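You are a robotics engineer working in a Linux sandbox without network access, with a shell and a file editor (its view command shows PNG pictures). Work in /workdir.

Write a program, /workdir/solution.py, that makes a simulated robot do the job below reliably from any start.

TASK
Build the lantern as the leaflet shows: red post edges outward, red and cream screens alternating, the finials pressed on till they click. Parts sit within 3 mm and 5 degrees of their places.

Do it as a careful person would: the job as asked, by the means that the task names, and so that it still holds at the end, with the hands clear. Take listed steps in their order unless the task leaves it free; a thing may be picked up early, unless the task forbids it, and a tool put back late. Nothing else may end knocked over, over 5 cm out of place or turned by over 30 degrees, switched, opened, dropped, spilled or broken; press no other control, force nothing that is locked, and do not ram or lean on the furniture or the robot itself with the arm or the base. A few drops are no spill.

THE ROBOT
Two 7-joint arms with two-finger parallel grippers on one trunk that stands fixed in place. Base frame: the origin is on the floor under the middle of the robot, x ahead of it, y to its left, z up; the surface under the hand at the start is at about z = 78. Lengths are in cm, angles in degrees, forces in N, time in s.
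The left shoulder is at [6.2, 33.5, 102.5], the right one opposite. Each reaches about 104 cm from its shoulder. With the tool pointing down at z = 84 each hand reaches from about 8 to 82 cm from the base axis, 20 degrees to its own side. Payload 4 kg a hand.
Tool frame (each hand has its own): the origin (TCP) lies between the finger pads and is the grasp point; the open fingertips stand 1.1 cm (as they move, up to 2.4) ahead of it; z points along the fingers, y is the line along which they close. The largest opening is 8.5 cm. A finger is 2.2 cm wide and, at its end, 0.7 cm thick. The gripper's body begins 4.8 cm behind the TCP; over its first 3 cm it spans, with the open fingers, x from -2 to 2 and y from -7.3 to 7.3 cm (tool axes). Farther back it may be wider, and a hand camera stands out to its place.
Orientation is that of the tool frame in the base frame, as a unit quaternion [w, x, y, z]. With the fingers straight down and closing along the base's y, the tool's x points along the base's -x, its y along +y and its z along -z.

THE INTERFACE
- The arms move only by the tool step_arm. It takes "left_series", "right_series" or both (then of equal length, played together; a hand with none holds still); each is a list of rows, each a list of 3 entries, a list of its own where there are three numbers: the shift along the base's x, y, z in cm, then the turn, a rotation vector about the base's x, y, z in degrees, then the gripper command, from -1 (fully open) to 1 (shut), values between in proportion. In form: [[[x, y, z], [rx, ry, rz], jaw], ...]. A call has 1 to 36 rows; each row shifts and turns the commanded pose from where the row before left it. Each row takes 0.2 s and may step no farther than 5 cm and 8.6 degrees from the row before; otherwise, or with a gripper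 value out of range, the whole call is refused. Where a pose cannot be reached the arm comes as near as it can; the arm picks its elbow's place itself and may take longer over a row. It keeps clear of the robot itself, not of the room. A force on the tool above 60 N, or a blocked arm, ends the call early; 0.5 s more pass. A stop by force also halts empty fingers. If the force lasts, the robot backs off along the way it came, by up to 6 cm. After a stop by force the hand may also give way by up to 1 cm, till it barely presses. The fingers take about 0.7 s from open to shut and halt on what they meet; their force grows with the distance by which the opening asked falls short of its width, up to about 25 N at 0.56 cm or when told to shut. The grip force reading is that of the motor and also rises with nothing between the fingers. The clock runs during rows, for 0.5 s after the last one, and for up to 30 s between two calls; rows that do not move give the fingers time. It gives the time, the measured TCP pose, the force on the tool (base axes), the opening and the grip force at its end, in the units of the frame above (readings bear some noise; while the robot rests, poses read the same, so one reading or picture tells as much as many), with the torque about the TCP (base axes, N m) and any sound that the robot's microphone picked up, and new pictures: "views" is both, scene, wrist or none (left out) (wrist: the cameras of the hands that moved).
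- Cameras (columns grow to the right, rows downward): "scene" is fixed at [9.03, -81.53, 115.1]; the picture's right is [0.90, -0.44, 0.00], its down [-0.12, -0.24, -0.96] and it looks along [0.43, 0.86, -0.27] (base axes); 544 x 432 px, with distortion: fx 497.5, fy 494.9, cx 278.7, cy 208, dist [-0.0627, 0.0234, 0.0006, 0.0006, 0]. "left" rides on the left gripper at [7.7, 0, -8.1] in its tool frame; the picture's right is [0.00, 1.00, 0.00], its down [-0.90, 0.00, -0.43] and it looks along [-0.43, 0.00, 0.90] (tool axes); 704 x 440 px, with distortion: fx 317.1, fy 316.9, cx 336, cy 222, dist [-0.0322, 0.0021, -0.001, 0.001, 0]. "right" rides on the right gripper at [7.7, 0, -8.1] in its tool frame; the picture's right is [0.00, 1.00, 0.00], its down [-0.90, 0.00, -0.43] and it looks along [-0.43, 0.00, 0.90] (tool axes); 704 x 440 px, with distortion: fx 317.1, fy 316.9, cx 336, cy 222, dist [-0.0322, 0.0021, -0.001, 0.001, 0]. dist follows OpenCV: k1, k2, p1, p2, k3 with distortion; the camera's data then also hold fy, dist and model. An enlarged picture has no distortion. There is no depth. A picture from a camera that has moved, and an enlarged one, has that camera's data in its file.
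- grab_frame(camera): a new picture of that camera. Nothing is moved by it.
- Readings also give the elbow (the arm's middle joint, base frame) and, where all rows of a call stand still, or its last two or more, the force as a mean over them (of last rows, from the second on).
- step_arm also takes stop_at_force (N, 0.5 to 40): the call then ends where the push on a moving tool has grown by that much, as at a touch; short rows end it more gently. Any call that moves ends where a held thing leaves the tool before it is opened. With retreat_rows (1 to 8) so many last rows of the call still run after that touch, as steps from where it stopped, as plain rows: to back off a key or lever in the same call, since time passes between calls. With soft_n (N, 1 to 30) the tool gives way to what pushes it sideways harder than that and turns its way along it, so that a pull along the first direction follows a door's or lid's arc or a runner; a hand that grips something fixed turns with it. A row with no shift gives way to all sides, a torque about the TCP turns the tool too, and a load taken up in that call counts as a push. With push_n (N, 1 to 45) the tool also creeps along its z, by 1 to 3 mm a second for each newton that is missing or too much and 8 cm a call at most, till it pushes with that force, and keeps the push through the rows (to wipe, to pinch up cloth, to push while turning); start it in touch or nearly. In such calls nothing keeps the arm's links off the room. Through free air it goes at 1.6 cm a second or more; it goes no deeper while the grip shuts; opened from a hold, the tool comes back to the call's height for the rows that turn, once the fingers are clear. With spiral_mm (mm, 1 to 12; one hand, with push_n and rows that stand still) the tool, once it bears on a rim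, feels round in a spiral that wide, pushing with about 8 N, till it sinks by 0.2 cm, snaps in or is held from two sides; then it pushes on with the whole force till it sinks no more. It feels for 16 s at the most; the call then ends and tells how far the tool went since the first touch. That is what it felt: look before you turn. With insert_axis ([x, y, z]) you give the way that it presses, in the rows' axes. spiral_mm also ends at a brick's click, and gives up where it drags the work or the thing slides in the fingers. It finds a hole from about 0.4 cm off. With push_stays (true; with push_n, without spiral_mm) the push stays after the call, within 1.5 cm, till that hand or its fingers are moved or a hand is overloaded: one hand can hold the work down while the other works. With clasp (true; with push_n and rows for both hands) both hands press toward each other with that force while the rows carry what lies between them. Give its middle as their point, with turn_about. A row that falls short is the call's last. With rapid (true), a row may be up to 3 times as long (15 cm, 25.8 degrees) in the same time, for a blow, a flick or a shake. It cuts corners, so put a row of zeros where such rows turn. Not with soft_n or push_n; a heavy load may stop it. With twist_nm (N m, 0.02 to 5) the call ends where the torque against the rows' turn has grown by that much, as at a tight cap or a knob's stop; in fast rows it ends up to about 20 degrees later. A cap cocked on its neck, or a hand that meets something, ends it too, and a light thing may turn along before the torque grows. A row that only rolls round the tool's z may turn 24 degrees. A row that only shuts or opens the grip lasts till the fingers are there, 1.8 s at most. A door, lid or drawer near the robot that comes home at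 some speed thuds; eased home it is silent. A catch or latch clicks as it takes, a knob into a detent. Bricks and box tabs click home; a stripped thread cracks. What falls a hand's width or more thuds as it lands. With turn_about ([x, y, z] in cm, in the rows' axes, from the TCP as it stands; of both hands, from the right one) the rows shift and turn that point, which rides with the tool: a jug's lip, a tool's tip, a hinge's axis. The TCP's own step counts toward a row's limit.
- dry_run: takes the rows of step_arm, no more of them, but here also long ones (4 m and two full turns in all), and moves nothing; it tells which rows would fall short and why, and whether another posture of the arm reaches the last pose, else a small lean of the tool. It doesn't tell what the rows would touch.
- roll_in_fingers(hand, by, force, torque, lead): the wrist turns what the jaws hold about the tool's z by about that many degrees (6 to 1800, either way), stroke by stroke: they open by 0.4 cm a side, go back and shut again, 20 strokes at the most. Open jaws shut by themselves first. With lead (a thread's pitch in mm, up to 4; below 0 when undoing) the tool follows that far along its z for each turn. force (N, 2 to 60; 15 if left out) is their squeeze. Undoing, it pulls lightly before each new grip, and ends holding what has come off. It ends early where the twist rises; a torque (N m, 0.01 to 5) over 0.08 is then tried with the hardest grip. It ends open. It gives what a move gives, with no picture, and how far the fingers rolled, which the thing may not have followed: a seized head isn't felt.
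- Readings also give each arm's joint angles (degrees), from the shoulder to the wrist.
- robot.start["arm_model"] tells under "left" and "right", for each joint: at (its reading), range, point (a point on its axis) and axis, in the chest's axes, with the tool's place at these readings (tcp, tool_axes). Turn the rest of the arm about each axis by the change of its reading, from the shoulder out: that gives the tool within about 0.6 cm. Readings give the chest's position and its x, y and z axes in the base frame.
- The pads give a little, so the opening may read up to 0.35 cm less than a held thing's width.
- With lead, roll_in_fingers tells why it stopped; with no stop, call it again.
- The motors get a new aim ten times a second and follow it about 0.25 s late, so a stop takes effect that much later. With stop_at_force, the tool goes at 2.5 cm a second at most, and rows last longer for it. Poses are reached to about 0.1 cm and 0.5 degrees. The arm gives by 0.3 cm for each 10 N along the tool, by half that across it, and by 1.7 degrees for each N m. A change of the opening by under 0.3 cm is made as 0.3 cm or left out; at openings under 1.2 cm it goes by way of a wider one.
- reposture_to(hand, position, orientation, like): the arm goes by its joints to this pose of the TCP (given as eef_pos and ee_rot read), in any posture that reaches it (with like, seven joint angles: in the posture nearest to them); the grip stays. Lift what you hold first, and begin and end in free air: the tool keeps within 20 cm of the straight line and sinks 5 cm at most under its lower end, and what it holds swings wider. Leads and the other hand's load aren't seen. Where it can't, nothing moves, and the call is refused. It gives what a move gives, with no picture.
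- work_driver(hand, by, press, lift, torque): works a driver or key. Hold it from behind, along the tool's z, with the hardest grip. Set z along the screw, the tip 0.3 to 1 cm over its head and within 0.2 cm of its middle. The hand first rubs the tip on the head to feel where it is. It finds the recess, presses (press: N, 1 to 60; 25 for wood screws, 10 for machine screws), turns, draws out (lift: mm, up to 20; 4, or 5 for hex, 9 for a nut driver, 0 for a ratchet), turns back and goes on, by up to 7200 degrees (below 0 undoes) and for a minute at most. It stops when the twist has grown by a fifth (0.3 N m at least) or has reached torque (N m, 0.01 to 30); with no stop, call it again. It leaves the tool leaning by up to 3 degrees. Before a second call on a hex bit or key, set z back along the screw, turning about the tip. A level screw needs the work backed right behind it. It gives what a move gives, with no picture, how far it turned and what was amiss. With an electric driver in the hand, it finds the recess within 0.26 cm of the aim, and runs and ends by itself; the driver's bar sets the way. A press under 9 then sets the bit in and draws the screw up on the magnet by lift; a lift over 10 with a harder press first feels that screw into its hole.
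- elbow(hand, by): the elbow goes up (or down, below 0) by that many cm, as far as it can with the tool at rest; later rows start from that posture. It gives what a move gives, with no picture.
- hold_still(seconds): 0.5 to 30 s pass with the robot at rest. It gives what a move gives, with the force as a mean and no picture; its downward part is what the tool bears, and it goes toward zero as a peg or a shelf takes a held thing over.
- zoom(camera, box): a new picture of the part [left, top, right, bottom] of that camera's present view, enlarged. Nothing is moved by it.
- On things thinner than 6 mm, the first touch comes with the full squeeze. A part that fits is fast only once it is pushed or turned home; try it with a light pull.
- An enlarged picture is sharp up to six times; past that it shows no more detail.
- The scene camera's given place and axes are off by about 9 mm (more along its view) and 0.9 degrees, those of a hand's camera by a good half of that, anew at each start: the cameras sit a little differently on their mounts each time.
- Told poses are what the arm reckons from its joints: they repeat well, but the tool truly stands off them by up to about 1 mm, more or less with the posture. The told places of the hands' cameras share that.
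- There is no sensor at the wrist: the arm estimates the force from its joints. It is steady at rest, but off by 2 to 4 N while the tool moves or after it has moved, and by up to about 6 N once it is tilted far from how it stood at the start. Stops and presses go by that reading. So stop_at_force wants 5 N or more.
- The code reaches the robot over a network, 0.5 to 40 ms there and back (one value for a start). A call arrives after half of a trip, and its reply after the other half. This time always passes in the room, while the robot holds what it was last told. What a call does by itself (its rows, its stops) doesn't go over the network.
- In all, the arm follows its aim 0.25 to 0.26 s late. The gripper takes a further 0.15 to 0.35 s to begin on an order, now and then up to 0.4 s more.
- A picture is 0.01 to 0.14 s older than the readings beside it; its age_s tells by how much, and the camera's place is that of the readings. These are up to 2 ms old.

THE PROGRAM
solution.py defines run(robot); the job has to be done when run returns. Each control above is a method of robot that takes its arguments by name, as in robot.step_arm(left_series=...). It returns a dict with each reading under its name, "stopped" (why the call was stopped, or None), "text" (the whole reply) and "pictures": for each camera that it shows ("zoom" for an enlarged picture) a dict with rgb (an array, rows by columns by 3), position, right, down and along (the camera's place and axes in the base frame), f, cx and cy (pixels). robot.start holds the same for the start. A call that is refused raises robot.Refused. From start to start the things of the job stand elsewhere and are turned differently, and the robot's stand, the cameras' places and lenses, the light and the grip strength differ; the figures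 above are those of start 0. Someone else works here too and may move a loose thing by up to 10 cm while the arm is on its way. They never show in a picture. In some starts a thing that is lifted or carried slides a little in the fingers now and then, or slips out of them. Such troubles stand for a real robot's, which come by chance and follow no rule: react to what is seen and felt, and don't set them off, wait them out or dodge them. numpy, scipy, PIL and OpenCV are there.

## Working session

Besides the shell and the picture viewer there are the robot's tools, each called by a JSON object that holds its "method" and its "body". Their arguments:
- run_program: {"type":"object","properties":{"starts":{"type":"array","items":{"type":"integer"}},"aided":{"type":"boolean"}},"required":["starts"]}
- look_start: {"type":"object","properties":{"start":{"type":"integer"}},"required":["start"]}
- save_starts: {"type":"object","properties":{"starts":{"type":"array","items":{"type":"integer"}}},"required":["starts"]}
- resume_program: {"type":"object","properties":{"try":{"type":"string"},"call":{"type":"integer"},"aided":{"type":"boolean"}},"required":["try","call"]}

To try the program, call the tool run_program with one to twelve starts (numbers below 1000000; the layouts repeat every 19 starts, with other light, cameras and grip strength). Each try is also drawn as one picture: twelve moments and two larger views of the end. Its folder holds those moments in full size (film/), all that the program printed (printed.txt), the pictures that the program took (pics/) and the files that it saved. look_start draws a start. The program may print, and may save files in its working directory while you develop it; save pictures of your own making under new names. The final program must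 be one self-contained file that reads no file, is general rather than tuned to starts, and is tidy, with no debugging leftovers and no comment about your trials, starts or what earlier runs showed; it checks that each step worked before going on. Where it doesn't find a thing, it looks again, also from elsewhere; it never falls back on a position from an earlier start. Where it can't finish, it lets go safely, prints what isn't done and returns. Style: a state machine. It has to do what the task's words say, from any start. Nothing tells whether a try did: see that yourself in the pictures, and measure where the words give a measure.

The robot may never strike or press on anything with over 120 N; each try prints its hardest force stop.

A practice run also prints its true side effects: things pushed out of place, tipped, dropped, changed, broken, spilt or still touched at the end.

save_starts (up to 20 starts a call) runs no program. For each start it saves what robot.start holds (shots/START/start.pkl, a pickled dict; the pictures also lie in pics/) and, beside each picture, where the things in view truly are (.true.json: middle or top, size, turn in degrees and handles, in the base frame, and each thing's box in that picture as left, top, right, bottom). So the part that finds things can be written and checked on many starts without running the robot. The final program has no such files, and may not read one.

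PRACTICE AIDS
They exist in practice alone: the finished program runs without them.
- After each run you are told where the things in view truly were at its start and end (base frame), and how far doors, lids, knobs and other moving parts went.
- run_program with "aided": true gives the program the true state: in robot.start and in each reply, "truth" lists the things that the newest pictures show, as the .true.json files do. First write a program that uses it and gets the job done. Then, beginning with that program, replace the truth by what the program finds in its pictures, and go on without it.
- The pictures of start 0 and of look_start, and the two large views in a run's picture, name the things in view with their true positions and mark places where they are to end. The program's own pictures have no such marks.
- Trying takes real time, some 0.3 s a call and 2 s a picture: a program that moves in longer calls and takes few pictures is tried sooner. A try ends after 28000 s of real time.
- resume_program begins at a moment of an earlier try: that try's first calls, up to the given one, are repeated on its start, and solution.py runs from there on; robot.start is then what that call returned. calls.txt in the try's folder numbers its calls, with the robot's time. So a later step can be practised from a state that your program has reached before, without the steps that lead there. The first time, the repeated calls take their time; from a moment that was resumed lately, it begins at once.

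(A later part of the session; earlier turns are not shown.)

```bash
cd /workdir; cat src/h_job.py
```

```text
# ------------------------------------------------------------------------------- the job

class State(enum.Enum):
    SURVEY = enum.auto()        # find the trays and the base
    CALIBRATE = enum.auto()     # measure the cameras' mounts
    NEXT = enum.auto()          # what the leaflet asks for next
    CHOOSE = enum.auto()        # which part, and how to take it
    TAKE = enum.auto()
    RELAY = enum.auto()         # lay it down where it can be taken better
    SHIFT = enum.auto()         # draw the base within reach of both arms
    CARRY = enum.auto()
    ALIGN = enum.auto()
    INSERT = enum.auto()
    CHECK = enum.auto()
    PRESS = enum.auto()
    INSPECT = enum.auto()
    RECOVER = enum.auto()
    FINISH = enum.auto()
    DONE = enum.auto()


TOUCH = 8.0             # the force that counts as a touch
LIGHT_TOUCH = 6.0
MOST_FAILURES = 6       # at one seat
MOST_MISSES = 18        # tries in which a part comes down beside its seat
MOST_SETBACKS = 30
MOST_STATES = 450


class Job:
    """The state machine.  Each state is a method that gives the next state."""

    def __init__(self, robot):
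        self.rig = Rig(robot)
        self.arms = {side: Arm(self.rig, side) for side in ("left", "right")}
        self.arm = self.arms["right"]
        self.bench = Bench()
        self.seat = self.part = self.grasp = None
        self.goal = None        # the tool's pose with the held part in its seat
        self.taken = None       # the held part as it was taken, in the tool's frame
        self.sunk = 0.0         # how far it has slid down since
        self.falls = {}         # how far it may have, each with what speaks against it
        self.lost_at = None     # where a part was before it went missing
        self.calibrated = False
        self.setbacks = self.relays = self.shifts = self.inspections = 0

    def run(self):
        state = State.SURVEY
        for count in itertools.count():
            if state is State.DONE:
                break
            if count > MOST_STATES:
                state = State.FINISH
            try:
                state = getattr(self, state.name.lower())()
            except Setback as setback:
                print(f"{state.name.lower()}: {setback}")
                state = State.RECOVER
        self.report()

    def report(self):
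        undone = [f"{seat.name} not in place" for seat in self.bench.seats if not seat.filled]
        undone += ["finial not pressed home" for seat in self.bench.steps[-1] if seat.filled and not seat.pressed]
        print("not done: " + ", ".join(undone) if undone else "the lantern is built")

    # moving about

    def obstacles(self, arm=None):
        hands = [Thing(HAND, other.pose) for other in self.arms.values() if other is not (arm or self.arm)]
        unknown = [] if self.bench.fences else [Thing(UNKNOWN, Pose(TABLE_Z * UP))]
        return self.bench.things() + self.bench.fences + hands + unknown

    def park(self, arm):
        if norm(arm.pose.p - arm.rest.p) > 2:
            poses = [arm.rest.spun(yaw) for yaw in range(0, 360, 30)]
            costs = effort(arm, poses) + [arm.pose.angle_to(pose) / 300 for pose in poses]
            arm.travel(poses[costs.argmin()], self.obstacles(arm))

    def use(self, side):
        """Gives that arm the room; the other one keeps its camera on the lantern."""
        self.arm, other = self.arms[side], self.arms["left" if side == "right" else "right"]
        if self.calibrated:
            bench = self.bench
            pose = lookout(other, base_place(bench, self.arms).p, bench.things() + bench.fences)
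            if norm(other.pose.p - pose.p) > 3 or other.pose.angle_to(pose) > 8:
                if Thing(HAND, pose).distance(self.arm.pose @ self.arm.balls()[:, :3]).min() < 7:
                    self.park(self.arm)
                other.travel(pose, self.obstacles(other), None if other.load else OPEN)
        else:
            self.park(other)
        return self.arm

    def aside(self, point, size):
        """An enlarged picture from the hand that is not at work."""
        return [arm.zoom(point, size) for arm in self.arms.values() if arm is not self.arm]

    def look_at(self, point, distance=36.0, **choices):
        """A picture of the point from above, or None where the arm can't get there."""
        pose = vantage(self.arm, point, distance, self.obstacles(), **choices)
        if pose is None:
            return None
        self.arm.travel(pose, self.obstacles())
        return self.arm.look()

    def carrier(self):
        return next((arm for arm in self.arms.values() if arm.load), None)

    def in_hand(self):
        arm = self.arm
        return [arm.held, Thing(fingers_shape(arm.width), arm.pose)] if arm.load else []

    def search(self, kind):
        """Looks from place to place till all the parts of that kind are known."""
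        bench = self.bench
        left, right, base = bench.trays["left"].pose, bench.trays["right"].pose, bench.base.pose
        places = {"left": [left @ [x, y, 1] for x, y in ((-13, -5), (0, -3), (-13, -22), (-12, 12), (4, -20), (3, 13))],
                  "right": [right @ [x, y, 1] for x, y in ((2, 0), (15, 3), (-3, 18), (14, 20))]}
        tour = [(kind.hand, place) for place in places.pop(kind.hand)] + [(kind.hand, base.p)]
        tour += [(side, place) for side in places for place in places[side]]
        if self.lost_at is not None:
            tour.insert(0, (self.arm.side, np.r_[self.lost_at[:2], TABLE_Z + 1]))
        self.lost_at = None
        for side, place in tour:
            if bench.lacks(kind) > 0 and self.use(side) and self.look_at(place):
                bench.spot(kind, self.arm)

    def locate_base(self, views):
        """Brings the base's pose up to date; if it isn't there, finds it afresh and breaks off."""
        bench = self.bench
        middle = bench.base.pose.p + bench.top() * UP
        if bench.refit_base(views, self.in_hand()):
            return
        if bench.refit_base(self.aside(middle, 40), self.in_hand()):
            bench.refit_base(views, self.in_hand(), least=0.35)
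            return
        for shift in (vec(0, 0, 0), vec(-6, 6, 0), vec(-6, -6, 0)):
            view = self.look_at(middle + shift, 32)
            if view and bench.spot_base(view, self.in_hand()):
                raise Setback("the base had to be found again")
        raise Setback("the base is not to be seen")

    def verify(self, seat, view):
        """Makes sure that the part is in its seat, from other sides if the view leaves a doubt."""
        point = self.bench.seated(seat).pose @ [0, 0, seat.kind.height]
        for yaws in (None, range(0, 180, 20), range(180, 360, 20)):
            view = self.look_at(point, 24, yaws=yaws, tilts=(0, -10)) if yaws else view
            if view and self.bench.is_seated(seat, [view]):
                return
        seat.filled, self.lost_at = False, point
        raise Setback(f"the {seat.name} is not in its place")

    # getting to know the bench

    def survey(self):
        self.bench = bench = Bench()
        places = np.roll([(47, 22), (60, 20), (38, 18), (50, 32)], -self.setbacks, axis=0)
        for side in ("right", "left"):
            self.arm = arm = self.arms[side]
            if arm.is_wound():
                arm.unwind(self.obstacles())
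            for x, y in places:
                view = self.look_at(vec(x, y * arm.sign, TABLE_Z), 44, tilts=(-12, -20))
                if view and side not in bench.trays:
                    bench.gauge(arm, view)
                if view and side in bench.trays and (bench.base or bench.spot_base(view) or side == "right"):
                    break
        if len(bench.trays) < 2 or not bench.base:
            raise Setback("the trays and the base are not all to be seen")
        bench.fence_in()
        return State.CALIBRATE

    def calibrate(self):
        bench = self.bench
        for side, kind in (("right", SCREENS), ("left", POSTS)):
            arm, tray = self.use(side), bench.trays[side]
            bench.loose += bench.rack(kind)
            point = tray.pose @ [-6 if side == "left" else 3, 0, 2]
            outward = azimuth(point - arm.shoulder) + 180
            yaws = [outward + offset for offset in (-135, -45, 45, 135)]
            if wrap(azimuth(-arm.pose.R[:, 0]) - outward) > 0:
                yaws.reverse()
            views = [self.look_at(point, 35, tilts=(0, -10, -20), yaws=[yaw]) for yaw in yaws]
            bench.calibrate(arm, kind, [view for view in views if view])
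            bench.refit_base([view for view in views if view])
        self.calibrated = True
        for kind in (CANDLES, FINIALS):
            if kind is FINIALS:
                bench.spot(kind, self.arm)
            self.search(kind)
        return State.NEXT

    # one part after another

    def next(self):
        bench = self.bench
        self.seat = None
        if not any(seat.filled for seat in bench.seats) and self.relays < 6 and self.choose_misplaced():
            return State.TAKE
        for step in bench.steps:
            empty = [seat for seat in step if not seat.filled]
            if empty:
                shoulder = self.arms[empty[0].kind.hand].shoulder
                self.seat = max(empty, key=lambda seat: norm(bench.seated(seat).pose.p - shoulder))
                return State.CHOOSE
        self.seat = next((seat for seat in bench.steps[-1] if not seat.pressed), None)
        return State.PRESS if self.seat else State.INSPECT

    def choose_misplaced(self):
        """Picks a finial that lies in the base's way or that the lantern would shut in."""
        bench, arm = self.bench, self.arms["left"]
        place = base_place(bench, self.arms)
        way = np.array([pose.p for pose in leg(bench.base.pose, place)])
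        for part in bench.parts(FINIALS):
            nearest = norm((way - part.middle)[:, :2]).min()
            blocks = len(way) > 1 and nearest < 12.5
            if blocks or nearest < 18 and not best_take(arm, [part], bench.finished(place))[1]:
                _, self.part, self.grasp = best_take(arm, [part], self.obstacles(arm))
                if self.part:
                    self.use("left")
                    return True
        return False

    def choose(self):
        bench, seat = self.bench, self.seat
        parts = bench.parts(seat.kind, seat.colour)
        if not parts or self.lost_at is not None:
            self.search(seat.kind)
            parts = bench.parts(seat.kind, seat.colour)
        goal = base_place(bench, self.arms) @ seat.pose if seat.kind is CANDLES else bench.seated(seat).pose
        for side in sorted(self.arms, key=lambda side: side != seat.kind.hand):
            arm = self.arms[side]
            obstacles = [thing for thing in self.obstacles(arm) if thing.shape is not HAND]
            _, self.part, self.grasp = best_take(arm, parts, obstacles, goal, 6 + 10 * seat.relays)
            if self.part:
                self.use(side)
                return State.TAKE
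        bench.loose = [part for part in bench.loose if part not in parts]
        raise Setback(f"no {seat.name} can be taken" if parts else f"no {seat.name} is to be seen")

    def take(self):
        arm, bench, grasp, kind = self.arm, self.bench, self.grasp, KIND_OF[self.part.shape]
        planned = self.part.pose @ grasp.tool
        arm.travel(arm.within_reach(planned.backed(STAND_OFF)), self.obstacles(), grasp.gap)
        point, size = kind.focus(self.part)
        views = [arm.look()] + ([arm.zoom(point, size)] if size else [])
        part = bench.confirm(self.part, views, arm.wood)
        if part is None:
            self.lost_at = point
            raise Setback(f"the {kind.name} is not where it was")
        others = [thing for thing in self.obstacles() if thing is not part]
        if taking_cost(arm, part, grasp, others, least=-0.08) >= BARRED:
            raise Setback(f"the {kind.name} lies otherwise than it seemed")
        pick = part.pose @ grasp.tool
        gate = arm.within_reach(pick.backed(kind.gate))
        arm.move(arm.within_reach(pick.backed(STAND_OFF)), gate)
        short = arm.feel(pick, TOUCH)
        width = arm.set_gap(0) if short < 0.5 else 0
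        if not 0.97 * grasp.narrowest - 0.3 < width < 1.03 * grasp.width + 0.3:
            arm.set_gap(grasp.gap)
            arm.move(gate)
            raise Setback(f"the fingers did not get the {kind.name}")
        bench.loose.remove(part)
        self.part, nominal, lies = part, grasp.tool.inv(), arm.pose.inv() @ part.pose
        arm.grasp, arm.width, arm.load = grasp, width, part.at(Pose([lies.p[0], nominal.p[1], lies.p[2]], nominal.R))
        self.goal, self.taken, self.sunk, self.falls = None, arm.load, 0.0, {0.0: 0.0}
        if arm.feel(arm.within_reach(arm.pose.raised(kind.lift)), 25, careful=(0.6, 0)) > 0.5:
            arm.let_go(grasp.gap)
            raise Setback(f"the {kind.name} does not come away")
        return self.onward()

    def onward(self):
        """Where the part in the hand goes."""
        if self.seat is None or not self.grasp.direct:
            return State.RELAY
        far = norm(base_place(self.bench, self.arms).p - self.bench.base.pose.p) > 0.1
        return State.SHIFT if self.seat.kind is CANDLES and far and self.shifts < 4 else State.CARRY

    def relay(self):
        self.relays += 1
        self.lay_down()
        if self.seat:
            self.seat.relays += 1
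            if self.seat.relays > 3:
                raise Setback(f"the {self.seat.name} can't be taken the right way")
        return State.NEXT

    def lay_down(self):
        """Lays a round part on a free place, or any other where it was taken."""
        arm, bench, part = self.use(self.carrier().side), self.bench, self.part
        kind = KIND_OF[part.shape]
        if isinstance(kind, RoundKind):
            later = [thing for thing in bench.things() if thing.shape is not BASE]
            later += bench.fences + bench.finished(base_place(bench, self.arms))
            part = lay_place(arm, self.grasp, part, bench, self.obstacles(), later) or part
        goal = part.pose @ arm.load.pose.inv()
        arm.travel(arm.within_reach(goal.raised(kind.lift)), self.obstacles())
        arm.feel(goal.raised(-0.1), TOUCH)
        bench.loose.append(part)
        arm.let_go(self.grasp.gap)
        arm.move(arm.within_reach(arm.pose.backed(STAND_OFF)))

    def shift(self):
        """Draws the base along by the shut fingers in its well."""
        self.shifts += 1
        bench = self.bench
        arm = self.use("left" if self.arms["right"].load else "right")
        arm.travel(self.fingers_on(bench.base.pose.p + STAND_OFF * UP), self.obstacles(), 0)
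        self.locate_base([arm.look()])
        well, place = bench.base.pose.p, base_place(bench, self.arms).p
        inside, way = Pose(well + (fingertip(0) - 1.1) * UP, arm.pose.R), unit(place - well)
        arm.move(inside.raised(2.2))
        if arm.feel(inside, TOUCH) < 0.3:
            arm.feel(inside.shifted(place - well + 0.8 * way), 30, careful=(1.2, 1.0))
            arm.move(arm.pose.shifted(-0.8 * way))
            bench.base = bench.base.at(bench.base.pose.shifted((arm.pose.p - well) * [1, 1, 0]))
        arm.move(arm.pose.raised(STAND_OFF + 3))
        bench.spot_base(arm.look())
        self.locate_base([arm.latest])
        return self.onward()

    def fingers_on(self, point):
        """An easy pose with the shut fingers straight down and their tips at the point."""
        arm = self.arm
        poses = [arm.within_reach(Pose(point + fingertip(0) * UP, tool_axes(yaw))) for yaw in range(0, 360, 15)]
        costs = effort(arm, poses) + crowding(clearance(hand_balls(0), poses, self.obstacles()), 0.3, 1.0)
        return poses[np.argmin(costs + [arm.pose.angle_to(pose) / 150 for pose in poses])]

    def carry(self):
        arm = self.use(self.carrier().side)
        seat, obstacles = self.seat, self.obstacles()
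        seated = self.bench.seated(seat).pose
        poses, costs = placings(arm, seat.kind, seated, arm.load.pose, self.grasp.gap, obstacles)
        costs += [arm.pose.angle_to(pose) / 400 + sum(pose.angle_to(bad) < 35 for bad in seat.awkward) for pose in poses]
        self.goal = poses[costs.argmin()]
        hover = self.goal.raised(seat.kind.hover).shifted(-seat.kind.stand_back * self.goal.R[:, 0])
        if seat.kind is FINIALS:
            pin = seated @ patch([0, 0], 0.35, seat.kind.entry)
            beside = [hover.shifted(distance * heading(yaw)) for distance in (0, 1, 2.5, 4) for yaw in range(0, 360, 45)]
            hover = max(beside, key=lambda pose: arm.sees(pose, pin, []))
        arm.travel(arm.within_reach(hover), obstacles)
        return State.ALIGN

    def align(self):
        """Sees how the part sits in the fingers and where its seat is."""
        arm, bench, seat, kind = self.arm, self.bench, self.seat, self.seat.kind
        views, aside = [arm.look()], []
        if kind.close_up:
            views.append(arm.zoom((arm.held.pose.p + bench.seated(seat).pose @ [0, 0, kind.entry]) / 2, kind.close_up))
        if kind.sag or seat.misses % 4 == 3:
            taken = self.taken.at(arm.pose @ self.taken.pose)
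            aside = self.aside(taken.middle - kind.sag / 2 * UP,
                               np.ptp(taken.corners[:, 2]) + kind.sag + 4 + 8 * (kind is RINGS))
        self.sunk = arm.see_load(self.taken, views, aside, bench.things(), self.falls)
        self.locate_base(views)
        seated = bench.pinned(seat, views, self.in_hand()) if kind is FINIALS else bench.seated(seat).pose
        tries = max(seat.misses - 1, 0)
        dither = 0.075 * math.sqrt(tries) * heading(azimuth(arm.pose.R[:, 1]) + 137.5 * tries)
        self.goal = kind.nearest_turn(seated, arm.held.pose).shifted(dither) @ arm.load.pose.inv()
        return State.INSERT

    def lower(self, height, force, **manner):
        """Lowers the part to that height over its seat or till it meets the force; gives its height.

        A small error in the hand's turn is left as it is and made up for at the part's foot.
        """
        arm, goal = self.arm, self.goal
        if arm.aim.angle_to(goal) < 0.6 and arm.pose.angle_to(goal) < 1:
            goal = Pose(goal.p + (goal.R - arm.pose.R) @ arm.load.pose.p, arm.aim.R)
        arm.feel(goal.raised(height), force, **manner)
        return arm.pose.p[2] - goal.p[2]

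    def insert(self):
        """Feels the part into its seat, lightly past the entry and firmly to the bottom."""
        arm, seat, kind = self.arm, self.seat, self.seat.kind
        clicks, inside = self.rig.clicks, max(kind.entry - 0.9, kind.release)
        arm.move(arm.within_reach(self.goal.raised(kind.hover)))
        over = kind.entry + kind.approach - 0.1
        if self.lower(over, TOUCH) > over + 0.3:
            return self.withdraw()
        height = self.lower(inside, LIGHT_TOUCH, careful=(4, 0), pace=0.15)
        if inside + 0.15 < height and all(abs(height - ledge) > 0.95 for ledge in kind.ledges):
            height = self.lower(inside, TOUCH, careful=(4, 0), pace=0.15)
        spare = max(self.sunk, 0)
        for force in (TOUCH, 2 * TOUCH):
            if kind.release + 0.15 < height < max(inside + 0.15, kind.home) and (force == TOUCH or height > kind.home):
                height = self.lower(kind.release - spare, force, careful=(0.4, 1.4 + spare))
        if not -0.7 < height < kind.home:
            return self.withdraw()
        self.locate_base([arm.look()])
        if norm((arm.held.pose.p - self.bench.seated(seat).pose.p)[:2]) > 0.6:
            return self.withdraw()
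        seat.filled, seat.pressed = True, self.rig.clicks > clicks
        arm.let_go(self.grasp.gap)
        arm.move(arm.within_reach(arm.pose.backed(STAND_OFF)))
        return State.CHECK

    def withdraw(self):
        """Notes what the stop tells of the part's place in the fingers, and lifts it for another try."""
        arm, seat, kind = self.arm, self.seat, self.seat.kind
        height = (arm.pose @ self.taken.pose).p[2] - self.bench.seated(seat).pose.p[2]
        falls = [height - level for level in kind.ledges + (0,) * bool(kind.sag)]
        falls = [fall for fall in falls if -0.95 < fall < kind.sag + 0.95]
        self.falls = {fall: 0.1 * min(abs(fall - self.sunk), 1) for fall in falls or [self.sunk]}
        seat.misses += 1
        if seat.misses % 6 == 0:
            seat.awkward.append(self.goal)
        clear = kind.entry + kind.approach + max(0, *self.falls)
        arm.feel(arm.pose.raised(max(clear - height, 0.5)), 30, careful=(0.4, 0))
        if seat.misses > MOST_MISSES:
            raise Setback(f"the {seat.name} does not go in")
        return State.CARRY

    def check(self):
        self.verify(self.seat, self.arm.look())
        return State.NEXT

    def press(self):
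        """Presses a finial down with the shut fingers till it clicks."""
        bench, seat = self.bench, self.seat

        def top():
            return bench.seated(seat).pose @ [0, 0, FINIAL_HEIGHT]

        arm = self.use("left" if norm((top() - self.arms["left"].shoulder)[:2]) < 65 else "right")
        above = self.fingers_on(top() + 5 * UP)
        arm.travel(above, self.obstacles(), 0)
        self.locate_base([arm.look()])
        self.verify(seat, arm.latest)
        arm.travel(above, self.obstacles())
        home = arm.within_reach(Pose(top() + fingertip(0) * UP, swing(arm.pose.axis, -UP) @ arm.pose.R))
        arm.move(home.raised(1.0))
        clicks = self.rig.clicks
        for force in (22, 36):
            if self.rig.clicks == clicks:
                arm.feel(home.raised(-2.8), force, careful=(0, 4))
        seat.pressed = self.rig.clicks > clicks
        arm.move(arm.within_reach(home.raised(2.5)))
        if not seat.pressed:
            raise Setback("the finial did not click")
        return State.NEXT

    def inspect(self):
        """Looks the lantern over from three sides; the ring and the finials hold all the rest."""
        bench, arm = self.bench, self.use("left")
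        point = bench.base.pose.p + 9 * UP
        outward = azimuth(point - arm.shoulder) + 180
        views = [self.look_at(point, 34, tilts=(10, 0, -10), yaws=[outward + offset]) for offset in (-120, 0, 120)]
        views = [view for view in views if view]
        self.locate_base(views)
        for seat in bench.steps[-2] + bench.steps[-1]:
            seat.filled = bench.is_seated(seat, views)
        self.inspections += 1
        missing = [seat for seat in bench.seats if not seat.filled]
        return State.NEXT if missing and self.inspections < 3 and missing[0].kind is FINIALS else State.FINISH

    # trouble

    def recover(self):
        self.setbacks += 1
        if self.seat:
            self.seat.failures += 1
        if self.setbacks > MOST_SETBACKS or (self.seat.failures if self.seat else 0) > MOST_FAILURES:
            return State.FINISH
        if not self.calibrated:
            return State.SURVEY if self.setbacks < 4 else State.FINISH
        for arm in self.arms.values():
            if arm.dropped:
                self.lost_at, arm.dropped = arm.dropped.middle, None
        if self.seat and self.goal and self.carrier():
            self.seat.awkward.append(self.goal)
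        return self.onward() if self.carrier() else State.NEXT

    def finish(self):
        """Lets go safely and takes the hands away."""
        for step in (self.lay_down, self.set_down_here):
            with contextlib.suppress(Setback):
                if self.carrier():
                    step()
        for arm in (self.arm, *self.arms.values()):
            with contextlib.suppress(Setback):
                self.park(arm)
        return State.DONE

    def set_down_here(self):
        arm = self.carrier()
        arm.feel(arm.pose.raised(TABLE_Z - arm.held.corners[:, 2].min()), TOUCH)
        arm.let_go(arm.grasp.gap)
        arm.move(arm.within_reach(arm.pose.backed(STAND_OFF)))


def run(robot):
    Job(robot).run()
```

```bash
cd /workdir; cat src/c_vision.py
```

```text
# -------------------------------------------------------------------------------- vision

class View:
    """A picture of a hand camera, with the hand's pose and the correction of the mount."""

    def __init__(self, picture, tool, opening, lens, mount):
        self.rgb = np.float32(picture["rgb"])
        self.smooth = cv2.GaussianBlur(self.rgb, (0, 0), 0.8)
        self.size = vec(self.rgb.shape[1], self.rgb.shape[0])
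        self.focal = vec(picture["f"], picture.get("fy", picture["f"]))
        self.centre = vec(picture["cx"], picture["cy"]) - 0.5
        self.dist = np.array(picture.get("dist", np.zeros(5)), float)
        left, _, right = np.linalg.svd(np.column_stack([picture[k] for k in ("right", "down", "along")]))
        self.told = Pose(tool @ lens, left @ right)
        self.tool = tool
        self.fingers = Thing(fingers_shape(opening), tool)
        self.remount(mount)

    def remount(self, mount):
        self.camera = self.tool @ mount @ self.tool.inv() @ self.told
        self.eye = self.camera.p

    def project(self, points):
        local = self.camera.inv() @ points
        depth = np.maximum(local[..., 2], 0.5)
        x, y = np.clip(local[..., 0] / depth, -2, 2), np.clip(local[..., 1] / depth, -2, 2)
        k1, k2, p1, p2, k3 = self.dist
        r2 = x * x + y * y
        gain = 1 + r2 * (k1 + r2 * (k2 + r2 * k3))
        bent = np.stack([x * gain + 2 * p1 * x * y + p2 * (r2 + 2 * x * x),
                         y * gain + p1 * (r2 + 2 * y * y) + 2 * p2 * x * y], -1)
        return np.where(local[..., 2:] > 0.5, bent * self.focal + self.centre, -1e4)

    def contains(self, pixels, margin=2.0):
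        return np.all((pixels > margin) & (pixels < self.size - 1 - margin), axis=-1)

    def shows(self, points, others=()):
        """Which points are in the picture and not behind the fingers or the other things."""
        seen = self.contains(self.project(points)) & ~self.fingers.hides(points, self.eye, 0.08)
        for other in others:
            seen &= ~other.hides(points, self.eye, -0.03)
        return seen

    def sample(self, pixels, image=None):
        grid = np.float32(pixels).reshape(len(pixels), -1, 2)
        image = self.smooth if image is None else image
        values = cv2.remap(image, grid, None, cv2.INTER_LINEAR, borderMode=cv2.BORDER_REPLICATE)
        return values.reshape(*pixels.shape[:-1], 3)

    def colours(self, points, others=()):
        """The colours at those of the points that it shows."""
        points = points[self.shows(points, others)]
        return self.sample(self.project(points)) if len(points) else np.zeros((0, 3))

    def scale(self, point):
        """Pixels to the cm at that point."""
        return self.focal[0] / norm(point - self.eye)


def exposed_like(rgb, model):
    """The picture with the levels of another that shows the same."""
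    own, wanted = (np.percentile(each, (3, 25, 50, 75, 97)) for each in (rgb, model))
    return np.interp(rgb, [0, *own, 255], [0, *wanted, 255])


class Trace:
    """The colour steps across a thing's visible edges in one view."""

    def __init__(self, thing, view, others, reach):
        scale = view.scale(thing.middle)
        eye = thing.pose.inv() @ view.eye
        points, tangents = thing.shape.outline(eye, max(3.0 / scale, 0.08))
        points, tangents = thing.pose @ points, tangents @ thing.pose.R.T
        seen = view.shows(points, others)
        if thing.shape is not FINIAL:
            seen &= ~thing.hides(points, view.eye, -0.03)
        points, tangents = points[seen], tangents[seen]
        self.view, self.points, self.scale = view, points, scale
        if not len(points):
            return
        pixels = view.project(points)
        along = unit(view.project(points + 0.01 * tangents) - pixels)
        self.pixels, self.normals = pixels, along[:, ::-1] * [1, -1]
        self.rates = np.stack([((view.project(points + 0.01 * e) - pixels) * self.normals).sum(1)
                               for e in np.eye(3)], 1) / 0.01
        self.half = int(np.clip(reach * scale, 4, 120))
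        offsets = np.arange(-self.half - 1, self.half + 2)
        line = pixels[:, None] + offsets[:, None] * self.normals[:, None]
        colours = sum(view.sample(line + shift * along[:, None]) for shift in (-1.2, 0, 1.2)) / 3
        self.steps = norm(colours[:, 2:] - colours[:, :-2])
        self.contrast = self.steps / (6 + 0.04 * colours[:, 1:-1].mean(-1))
        self.evidence = self.contrast ** 2 / (1 + self.contrast ** 2)
        self.peaks = np.zeros_like(self.steps, bool)
        self.peaks[:, 1:-1] = (self.steps[:, 1:-1] > self.steps[:, :-2]) & (self.steps[:, 1:-1] >= self.steps[:, 2:])

    def jacobian(self, frame, pivot):
        """Pixels across the edges for each cm and degree of motion in that frame."""
        lever = np.cross(self.points - pivot, self.rates)
        return np.hstack([self.rates @ frame, np.radians(lever @ frame)])

    def nearest(self, spread):
        """For each point, the offset of the likeliest edge and the trust in it."""
        offsets = np.arange(-self.half, self.half + 1)
        liking = self.peaks * self.evidence * np.exp(-0.5 * (offsets / spread) ** 2)
        best = np.clip(liking.argmax(1), 1, len(offsets) - 2)
        rows = np.arange(len(best))
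        before, at, after = (self.steps[rows, best + k] for k in (-1, 0, 1))
        fine = np.clip(0.5 * (before - after) / np.minimum(before - 2 * at + after, -1e-6), -0.5, 0.5)
        return offsets[best] + fine, self.evidence[rows, best] * self.peaks[rows, best]


def traces_of(thing, views, others, reach):
    traces = [Trace(thing, view, others, reach) for view in views]
    return [trace for trace in traces if len(trace.points) >= 6]


def agreement(thing, views, others=()):
    """The share of its visible outline along which the pictures show an edge."""
    hits = []
    for trace in traces_of(thing, views, others, 0):
        tolerance = max(1.0, 0.04 * trace.scale)
        offsets, trust = trace.nearest(tolerance)
        hits.append(trust * (np.abs(offsets) < 1.3 * tolerance))
    return float(np.concatenate(hits).mean()) if hits else 0.0


class Fit:
    """Moves a thing onto its edges in the views.

    slack is how far it may be off: three shifts and three turns in the frame, by default its own.
    """

    def __init__(self, thing, views, slack, others=(), frame=None):
        self.thing, self.views, self.others = thing, views, others
        self.slack = np.maximum(np.array(slack, float), 1e-4)
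        self.start, self.frame, self.step = thing.pose, frame or thing.pose, np.zeros(6)
        radius = norm(thing.corners - self.frame.p).max()
        self.reach = self.slack[:3].max() + radius * math.radians(self.slack[3:].max())
        self.random = np.random.default_rng(0)
        self.score = 0.0

    def advance(self, step):
        self.step = self.step + step
        self.thing = self.thing.at(self.start.nudged(self.step, self.frame))

    def jacobian(self, trace):
        return trace.jacobian(self.frame.R, self.frame @ self.step[:3])

    def search(self, share):
        """Takes the best of many poses within that share of the slack."""
        tries = self.random.normal(size=(1500, 6)) * self.slack * share
        tries[0] = 0
        merit, count = np.zeros(len(tries)), 0
        for trace in traces_of(self.thing, self.views, self.others, 2.5 * self.reach * share):
            blur = max(0.7, 0.12 * self.reach * share * trace.scale)
            ridge = ndimage.maximum_filter1d(trace.evidence * trace.peaks, int(blur) | 1, axis=1)
            ridge = ndimage.gaussian_filter1d(ridge, blur / 2 + 0.4, axis=1)
            some = np.arange(0, len(ridge), 1 + len(ridge) // 250)
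            columns = np.rint(self.jacobian(trace)[some] @ tries.T).astype(int) + trace.half
            merit += ridge[some[:, None], np.clip(columns, 0, 2 * trace.half)].sum(0)
            count += len(some)
        merit = merit / max(count, 1) - 0.003 * (((self.step + tries) / self.slack) ** 2).sum(1)
        self.advance(tries[merit.argmax()])
        self.score = merit.max()
        return self

    def polish(self):
        """Narrows the search, then settles by least squares; the score is the agreement."""
        self.search(0.45).search(0.2)
        for spread in (0.15, 0.1, 0.06, 0.04, 0.04):
            system, pull = np.diag(self.slack ** -2.0), -self.step / self.slack ** 2
            for trace in traces_of(self.thing, self.views, self.others, 3 * spread):
                offsets, weights = weighted_offsets(trace, spread)
                jacobian = self.jacobian(trace)
                system += jacobian.T @ (weights[:, None] * jacobian)
                pull += jacobian.T @ (weights * offsets)
            self.advance(np.linalg.solve(system, pull))
        self.score = agreement(self.thing, self.views, self.others)
        return self


def best_fit(fits, keep=3):
    """Of several first guesses, the thing that agrees best with the views, and its agreement."""
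    hopeful = sorted((each.search(1.0) for each in fits), key=lambda each: -each.score)[:keep]
    best = max((each.polish() for each in hopeful), key=lambda each: each.score)
    return best.thing, best.score


def fit(thing, views, slack, others=(), frame=None):
    return best_fit([Fit(thing, views, slack, others, frame)])


def slides(sideways, down=(0,)):
    """A grid of ways in which a part may slide between the pads, as steps in the pads' frame."""
    return np.array([(x, 0, z, 0, 0, 0) for x in sideways for z in down], float)


def oddness(sideways):
    """What speaks against so much of a slide before any picture is seen."""
    return 0.1 * (1 - np.exp(-0.5 * (sideways / 0.14) ** 2)) + 0.1 * sideways ** 2


def slide_merits(thing, blurs, others, pads, steps):
    """How well the views, each good to its blur, show a held part after each of the steps.

    Only edges that such steps shift count, strong ones most, and each view has about the same
    say however few of them it shows.
    """
    merits = np.zeros(len(steps))
    reach = 0.3 + np.abs(steps).max(0)[:3] @ [1, 0, 0.5]
    for trace in traces_of(thing, list(blurs), others, reach):
        jacobian = trace.jacobian(pads.R, pads.p)
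        weights = np.minimum(norm(jacobian * [2, 0, 2, 0, 12, 0]) / trace.scale, 1) ** 2
        some = np.flatnonzero(weights > 0.05)
        some = some[::1 + len(some) // 120]
        if len(some):
            blur = max(1.0, blurs[trace.view] * trace.scale)
            bell = -0.5 * (np.arange(-int(2.5 * blur), int(2.5 * blur) + 1) / blur) ** 2
            strength = (trace.peaks * trace.contrast ** 2 / (9 + trace.contrast ** 2))[some]
            ridge = np.exp(ndimage.grey_dilation(np.log(strength + 1e-4), structure=bell[None], mode="constant", cval=-9))
            columns = np.clip(np.rint(jacobian[some] @ steps.T).astype(int) + trace.half, 0, 2 * trace.half)
            merits += weights[some] @ np.take_along_axis(ridge, columns, 1) / (weights[some].sum() + 3)
    return merits


def find_slip(thing, blurs, others, pads, falls, deepest):
    """Where a held part has slid to, and how far down that is.

    falls are the likely ones, each with what speaks against it.  Any other fall has to show
    much better than all of those.
    """
    local = slides(np.arange(-0.9, 0.91, 0.05), np.arange(-0.5, 0.49, 0.1))
    finds = []
    for middle in np.arange(-0.5, deepest + 0.6):
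        anchor, down = thing.pose.shifted(middle * pads.axis), middle + local[:, 2]
        merits = slide_merits(thing.at(anchor), blurs, others, pads, local) - oddness(local[:, 0])
        finds.append((merits.max() - 0.14, anchor.nudged(local[merits.argmax()], pads), down[merits.argmax()]))
        for fall, doubt in falls.items():
            like = np.where(np.abs(down - fall) < 0.6, merits - doubt, -9)
            finds.append((like.max(), thing.pose.shifted(fall * pads.axis), fall))
    _, pose, fall = max(finds, key=lambda each: each[0])
    return thing.at(pose), fall


def sweep(thing, view, others):
    """Slides and turns an upright thing over the table; gives it at the places where the view
    shows its edges best."""
    cell, count = 0.5, 24
    light = cv2.GaussianBlur(np.log(view.rgb + 12), (0, 0), max(0.8, 0.3 * cell * view.scale(thing.middle)))
    down, right = (slope.mean(-1) for slope in np.gradient(light, axis=(0, 1)))
    slope = np.float32(np.stack([right, down, 0 * down], -1) / np.hypot(np.hypot(right, down), 0.03)[..., None])
    shifts = np.array([(x, y, 0) for x, y in itertools.product(cell * np.arange(-count, count + 1), repeat=2)])
    yaws, scores = np.arange(-30, 30, 3), []
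    for yaw in yaws:
        turned = thing.at(thing.pose.spun(yaw))
        points, tangents = thing.shape.outline(turned.pose.inv() @ view.eye, 0.6)
        points, tangents = turned.pose @ points, tangents @ turned.pose.R.T
        some = np.flatnonzero(~turned.hides(points, view.eye, -0.03))
        some = some[::1 + len(some) // 220]
        places = points[some] + shifts[:, None]
        pixels = view.project(places)
        along = unit(view.project(places + 0.05 * tangents[some]) - pixels)
        found = view.sample(pixels, slope)
        across = np.abs(found[..., 0] * along[..., 1] - found[..., 1] * along[..., 0])
        lengthwise = np.abs((found[..., :2] * along).sum(-1))
        scores.append(((across - lengthwise) * view.contains(pixels)).mean(1))
    best = np.max(scores, axis=0).reshape(2 * count + 1, -1)
    peaks = np.flatnonzero(best == ndimage.maximum_filter(best, 3))
    finds = [thing.at(thing.pose.spun(yaws[np.argmax(scores, axis=0)[k]]).shifted(shifts[k]))
             for k in peaks[np.argsort(-best.ravel()[peaks])]]
    return [find for find in finds if all(other.distance(find.pose.p) > 7 for other in others)][:6]


def weighted_offsets(trace, spread):
    """Offsets to the nearest edges, and weights that discount those beyond the spread."""
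    spread = max(1.0, spread * trace.scale)
    offsets, trust = trace.nearest(spread)
    noise = max(1.0, 0.04 * trace.scale)
    return offsets, trust / (1 + (offsets / spread) ** 2) ** 2 / noise ** 2 * min(1.0, 40 / len(offsets))


def measure_mount(thing, views, others, mount):
    """Corrects the camera's mount so that views from several sides agree on one flat thing.

    The thing is first fitted in each view alone; those fits lead the joint one to the right edges.
    """
    slack = vec(2, 2, 0.01, 0.02, 0.02, 5, 0.4, 0.4, 0.4, 0.6, 0.6, 0.6)
    start, first, step = thing.pose, mount, np.zeros(12)
    lens = Pose(views[0].tool.inv() @ views[0].told.p)
    alone = {view: view.camera.inv() @ fit(thing, [view], (0.6, 0.6, 0.4, 0.5, 0.5, 1.2), others)[0].pose
             for view in views}
    for stage, spread in enumerate((1.0, 0.4, 0.2, 0.1, 0.1, 0.06, 0.04, 0.04)):
        system, pull = np.diag(slack ** -2.0), -step / slack ** 2
        for trace in traces_of(thing, views, others, 3 * spread):
            view = trace.view
            if stage < 4:
                pixels = view.project(view.camera @ alone[view] @ thing.pose.inv() @ trace.points)
                offsets = ((pixels - trace.pixels) * trace.normals).sum(1)
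                weights = 40 / len(offsets) / (1 + (offsets / (spread * trace.scale)) ** 2) ** 2
            else:
                offsets, weights = weighted_offsets(trace, spread)
            jacobian = np.hstack([trace.jacobian(thing.pose.R, thing.pose.p), -trace.jacobian(view.tool.R, view.eye)])
            system += jacobian.T @ (weights[:, None] * jacobian)
            pull += jacobian.T @ (weights * offsets)
        step = step + np.linalg.solve(system, pull)
        thing, mount = thing.at(start.nudged(step[:6], start)), first.nudged(step[6:], lens)
        for view in views:
            view.remount(mount)
    return thing, mount


def at_height(eye, points, height):
    """Where the sight lines through the points come to that height."""
    return eye + (points - eye) * (height - eye[2]) / (points[..., 2:] - eye[2])


class Plan:
    """A view redrawn from straight above, true for things at one height."""

    def __init__(self, view, height, low, high, cell, others=()):
        self.low, self.cell, self.height, self.eye = np.array(low, float), cell, height, view.eye
        x, y = np.meshgrid(np.arange(low[0], high[0], cell), np.arange(low[1], high[1], cell))
        points = np.stack([x, y, np.full_like(x, height)], -1)
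        self.points = points.reshape(-1, 3)
        self.valid = view.shows(self.points, others).reshape(x.shape)
        blur = max(0.6, 0.4 * cell * view.scale(points.mean((0, 1))))
        self.rgb = view.sample(view.project(points), cv2.GaussianBlur(view.rgb, (0, 0), blur))

    def point(self, row, column):
        return np.r_[self.low + self.cell * vec(column, row), self.height]

    def behind(self, thing):
        """The cells whose sight lines meet the thing before the table."""
        return thing.hides(at_height(self.eye, self.points, TABLE_Z), self.eye, 0.1).reshape(self.valid.shape)

    def cover(self, thing):
        """The cells that the first of a thing's round surfaces covers."""
        mask = np.zeros(self.valid.shape, np.uint8)
        for cone in cones(thing.shape.profiles[0][0]):
            cells = (at_height(self.eye, thing.pose @ cone, self.height)[:, :2] - self.low) / self.cell
            cv2.fillConvexPoly(mask, cv2.convexHull(np.int32(np.rint(16 * cells))), 255, cv2.LINE_AA, 4)
        return np.clip(np.float32(mask) / 127.5 - 1, 0, 1)

    def overlap(self, thing, likeness, reach):
        """Slides a round thing by up to so many cells over a map of what looks like it; gives it
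        where it covers that best and leaves least of it over around itself, and how well."""
        inside = self.cover(thing)
        around = cv2.dilate(inside, cv2.getStructuringElement(cv2.MORPH_ELLIPSE, (11, 11))) - inside

        def under(values, mask):
            return cv2.matchTemplate(np.pad(np.float32(values * self.valid), reach), mask, cv2.TM_CCORR)

        score = under(likeness, inside) / (np.maximum(under(1, inside), 0.7 * inside.sum()) + under(likeness, around))
        row, column = np.unravel_index(score.argmax(), score.shape)
        return thing.at(thing.pose.shifted(self.cell * vec(column - reach, row - reach, 0))), float(score.max())

    def match(self, loops, yaws):
        """The best flat pose for outlines that are light on their left, and its score."""
        light = cv2.GaussianBlur(np.log(self.rgb[..., 1] + 12), (0, 0), 0.7)
        slope = np.stack(np.gradient(light)[::-1], -1)
        slope *= (ndimage.binary_erosion(self.valid, iterations=2) / np.hypot(norm(slope), 0.07))[..., None]
        points, normals = [], []
        for corners in loops:
            for a, b in zip(corners, np.roll(corners, -1, 0)):
                count = max(2, round(norm(b - a) / self.cell))
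                points.append(a + np.outer((np.arange(count) + 0.5) / count, b - a))
                normals.append(np.tile(unit(b - a)[::-1] * [-1, 1], (count, 1)))
        points, normals = np.vstack(points), np.vstack(normals)
        half = int(norm(points).max() / self.cell) + 2
        best = (-1.0, None)
        for yaw in yaws:
            cells = np.rint(placed(points, yaw) / self.cell).astype(int) + half
            kernel = np.zeros((2 * half + 1, 2 * half + 1, 2))
            np.add.at(kernel, (cells[:, 1], cells[:, 0]), placed(normals, yaw) / len(points))
            score = sum(cv2.filter2D(np.float64(slope[..., k]), -1, kernel[..., k], borderType=cv2.BORDER_CONSTANT)
                        for k in (0, 1))
            if score.max() > best[0]:
                best = (score.max(), Pose.flat(self.point(*np.unravel_index(score.argmax(), score.shape)), yaw))
        return best[1], best[0]
```

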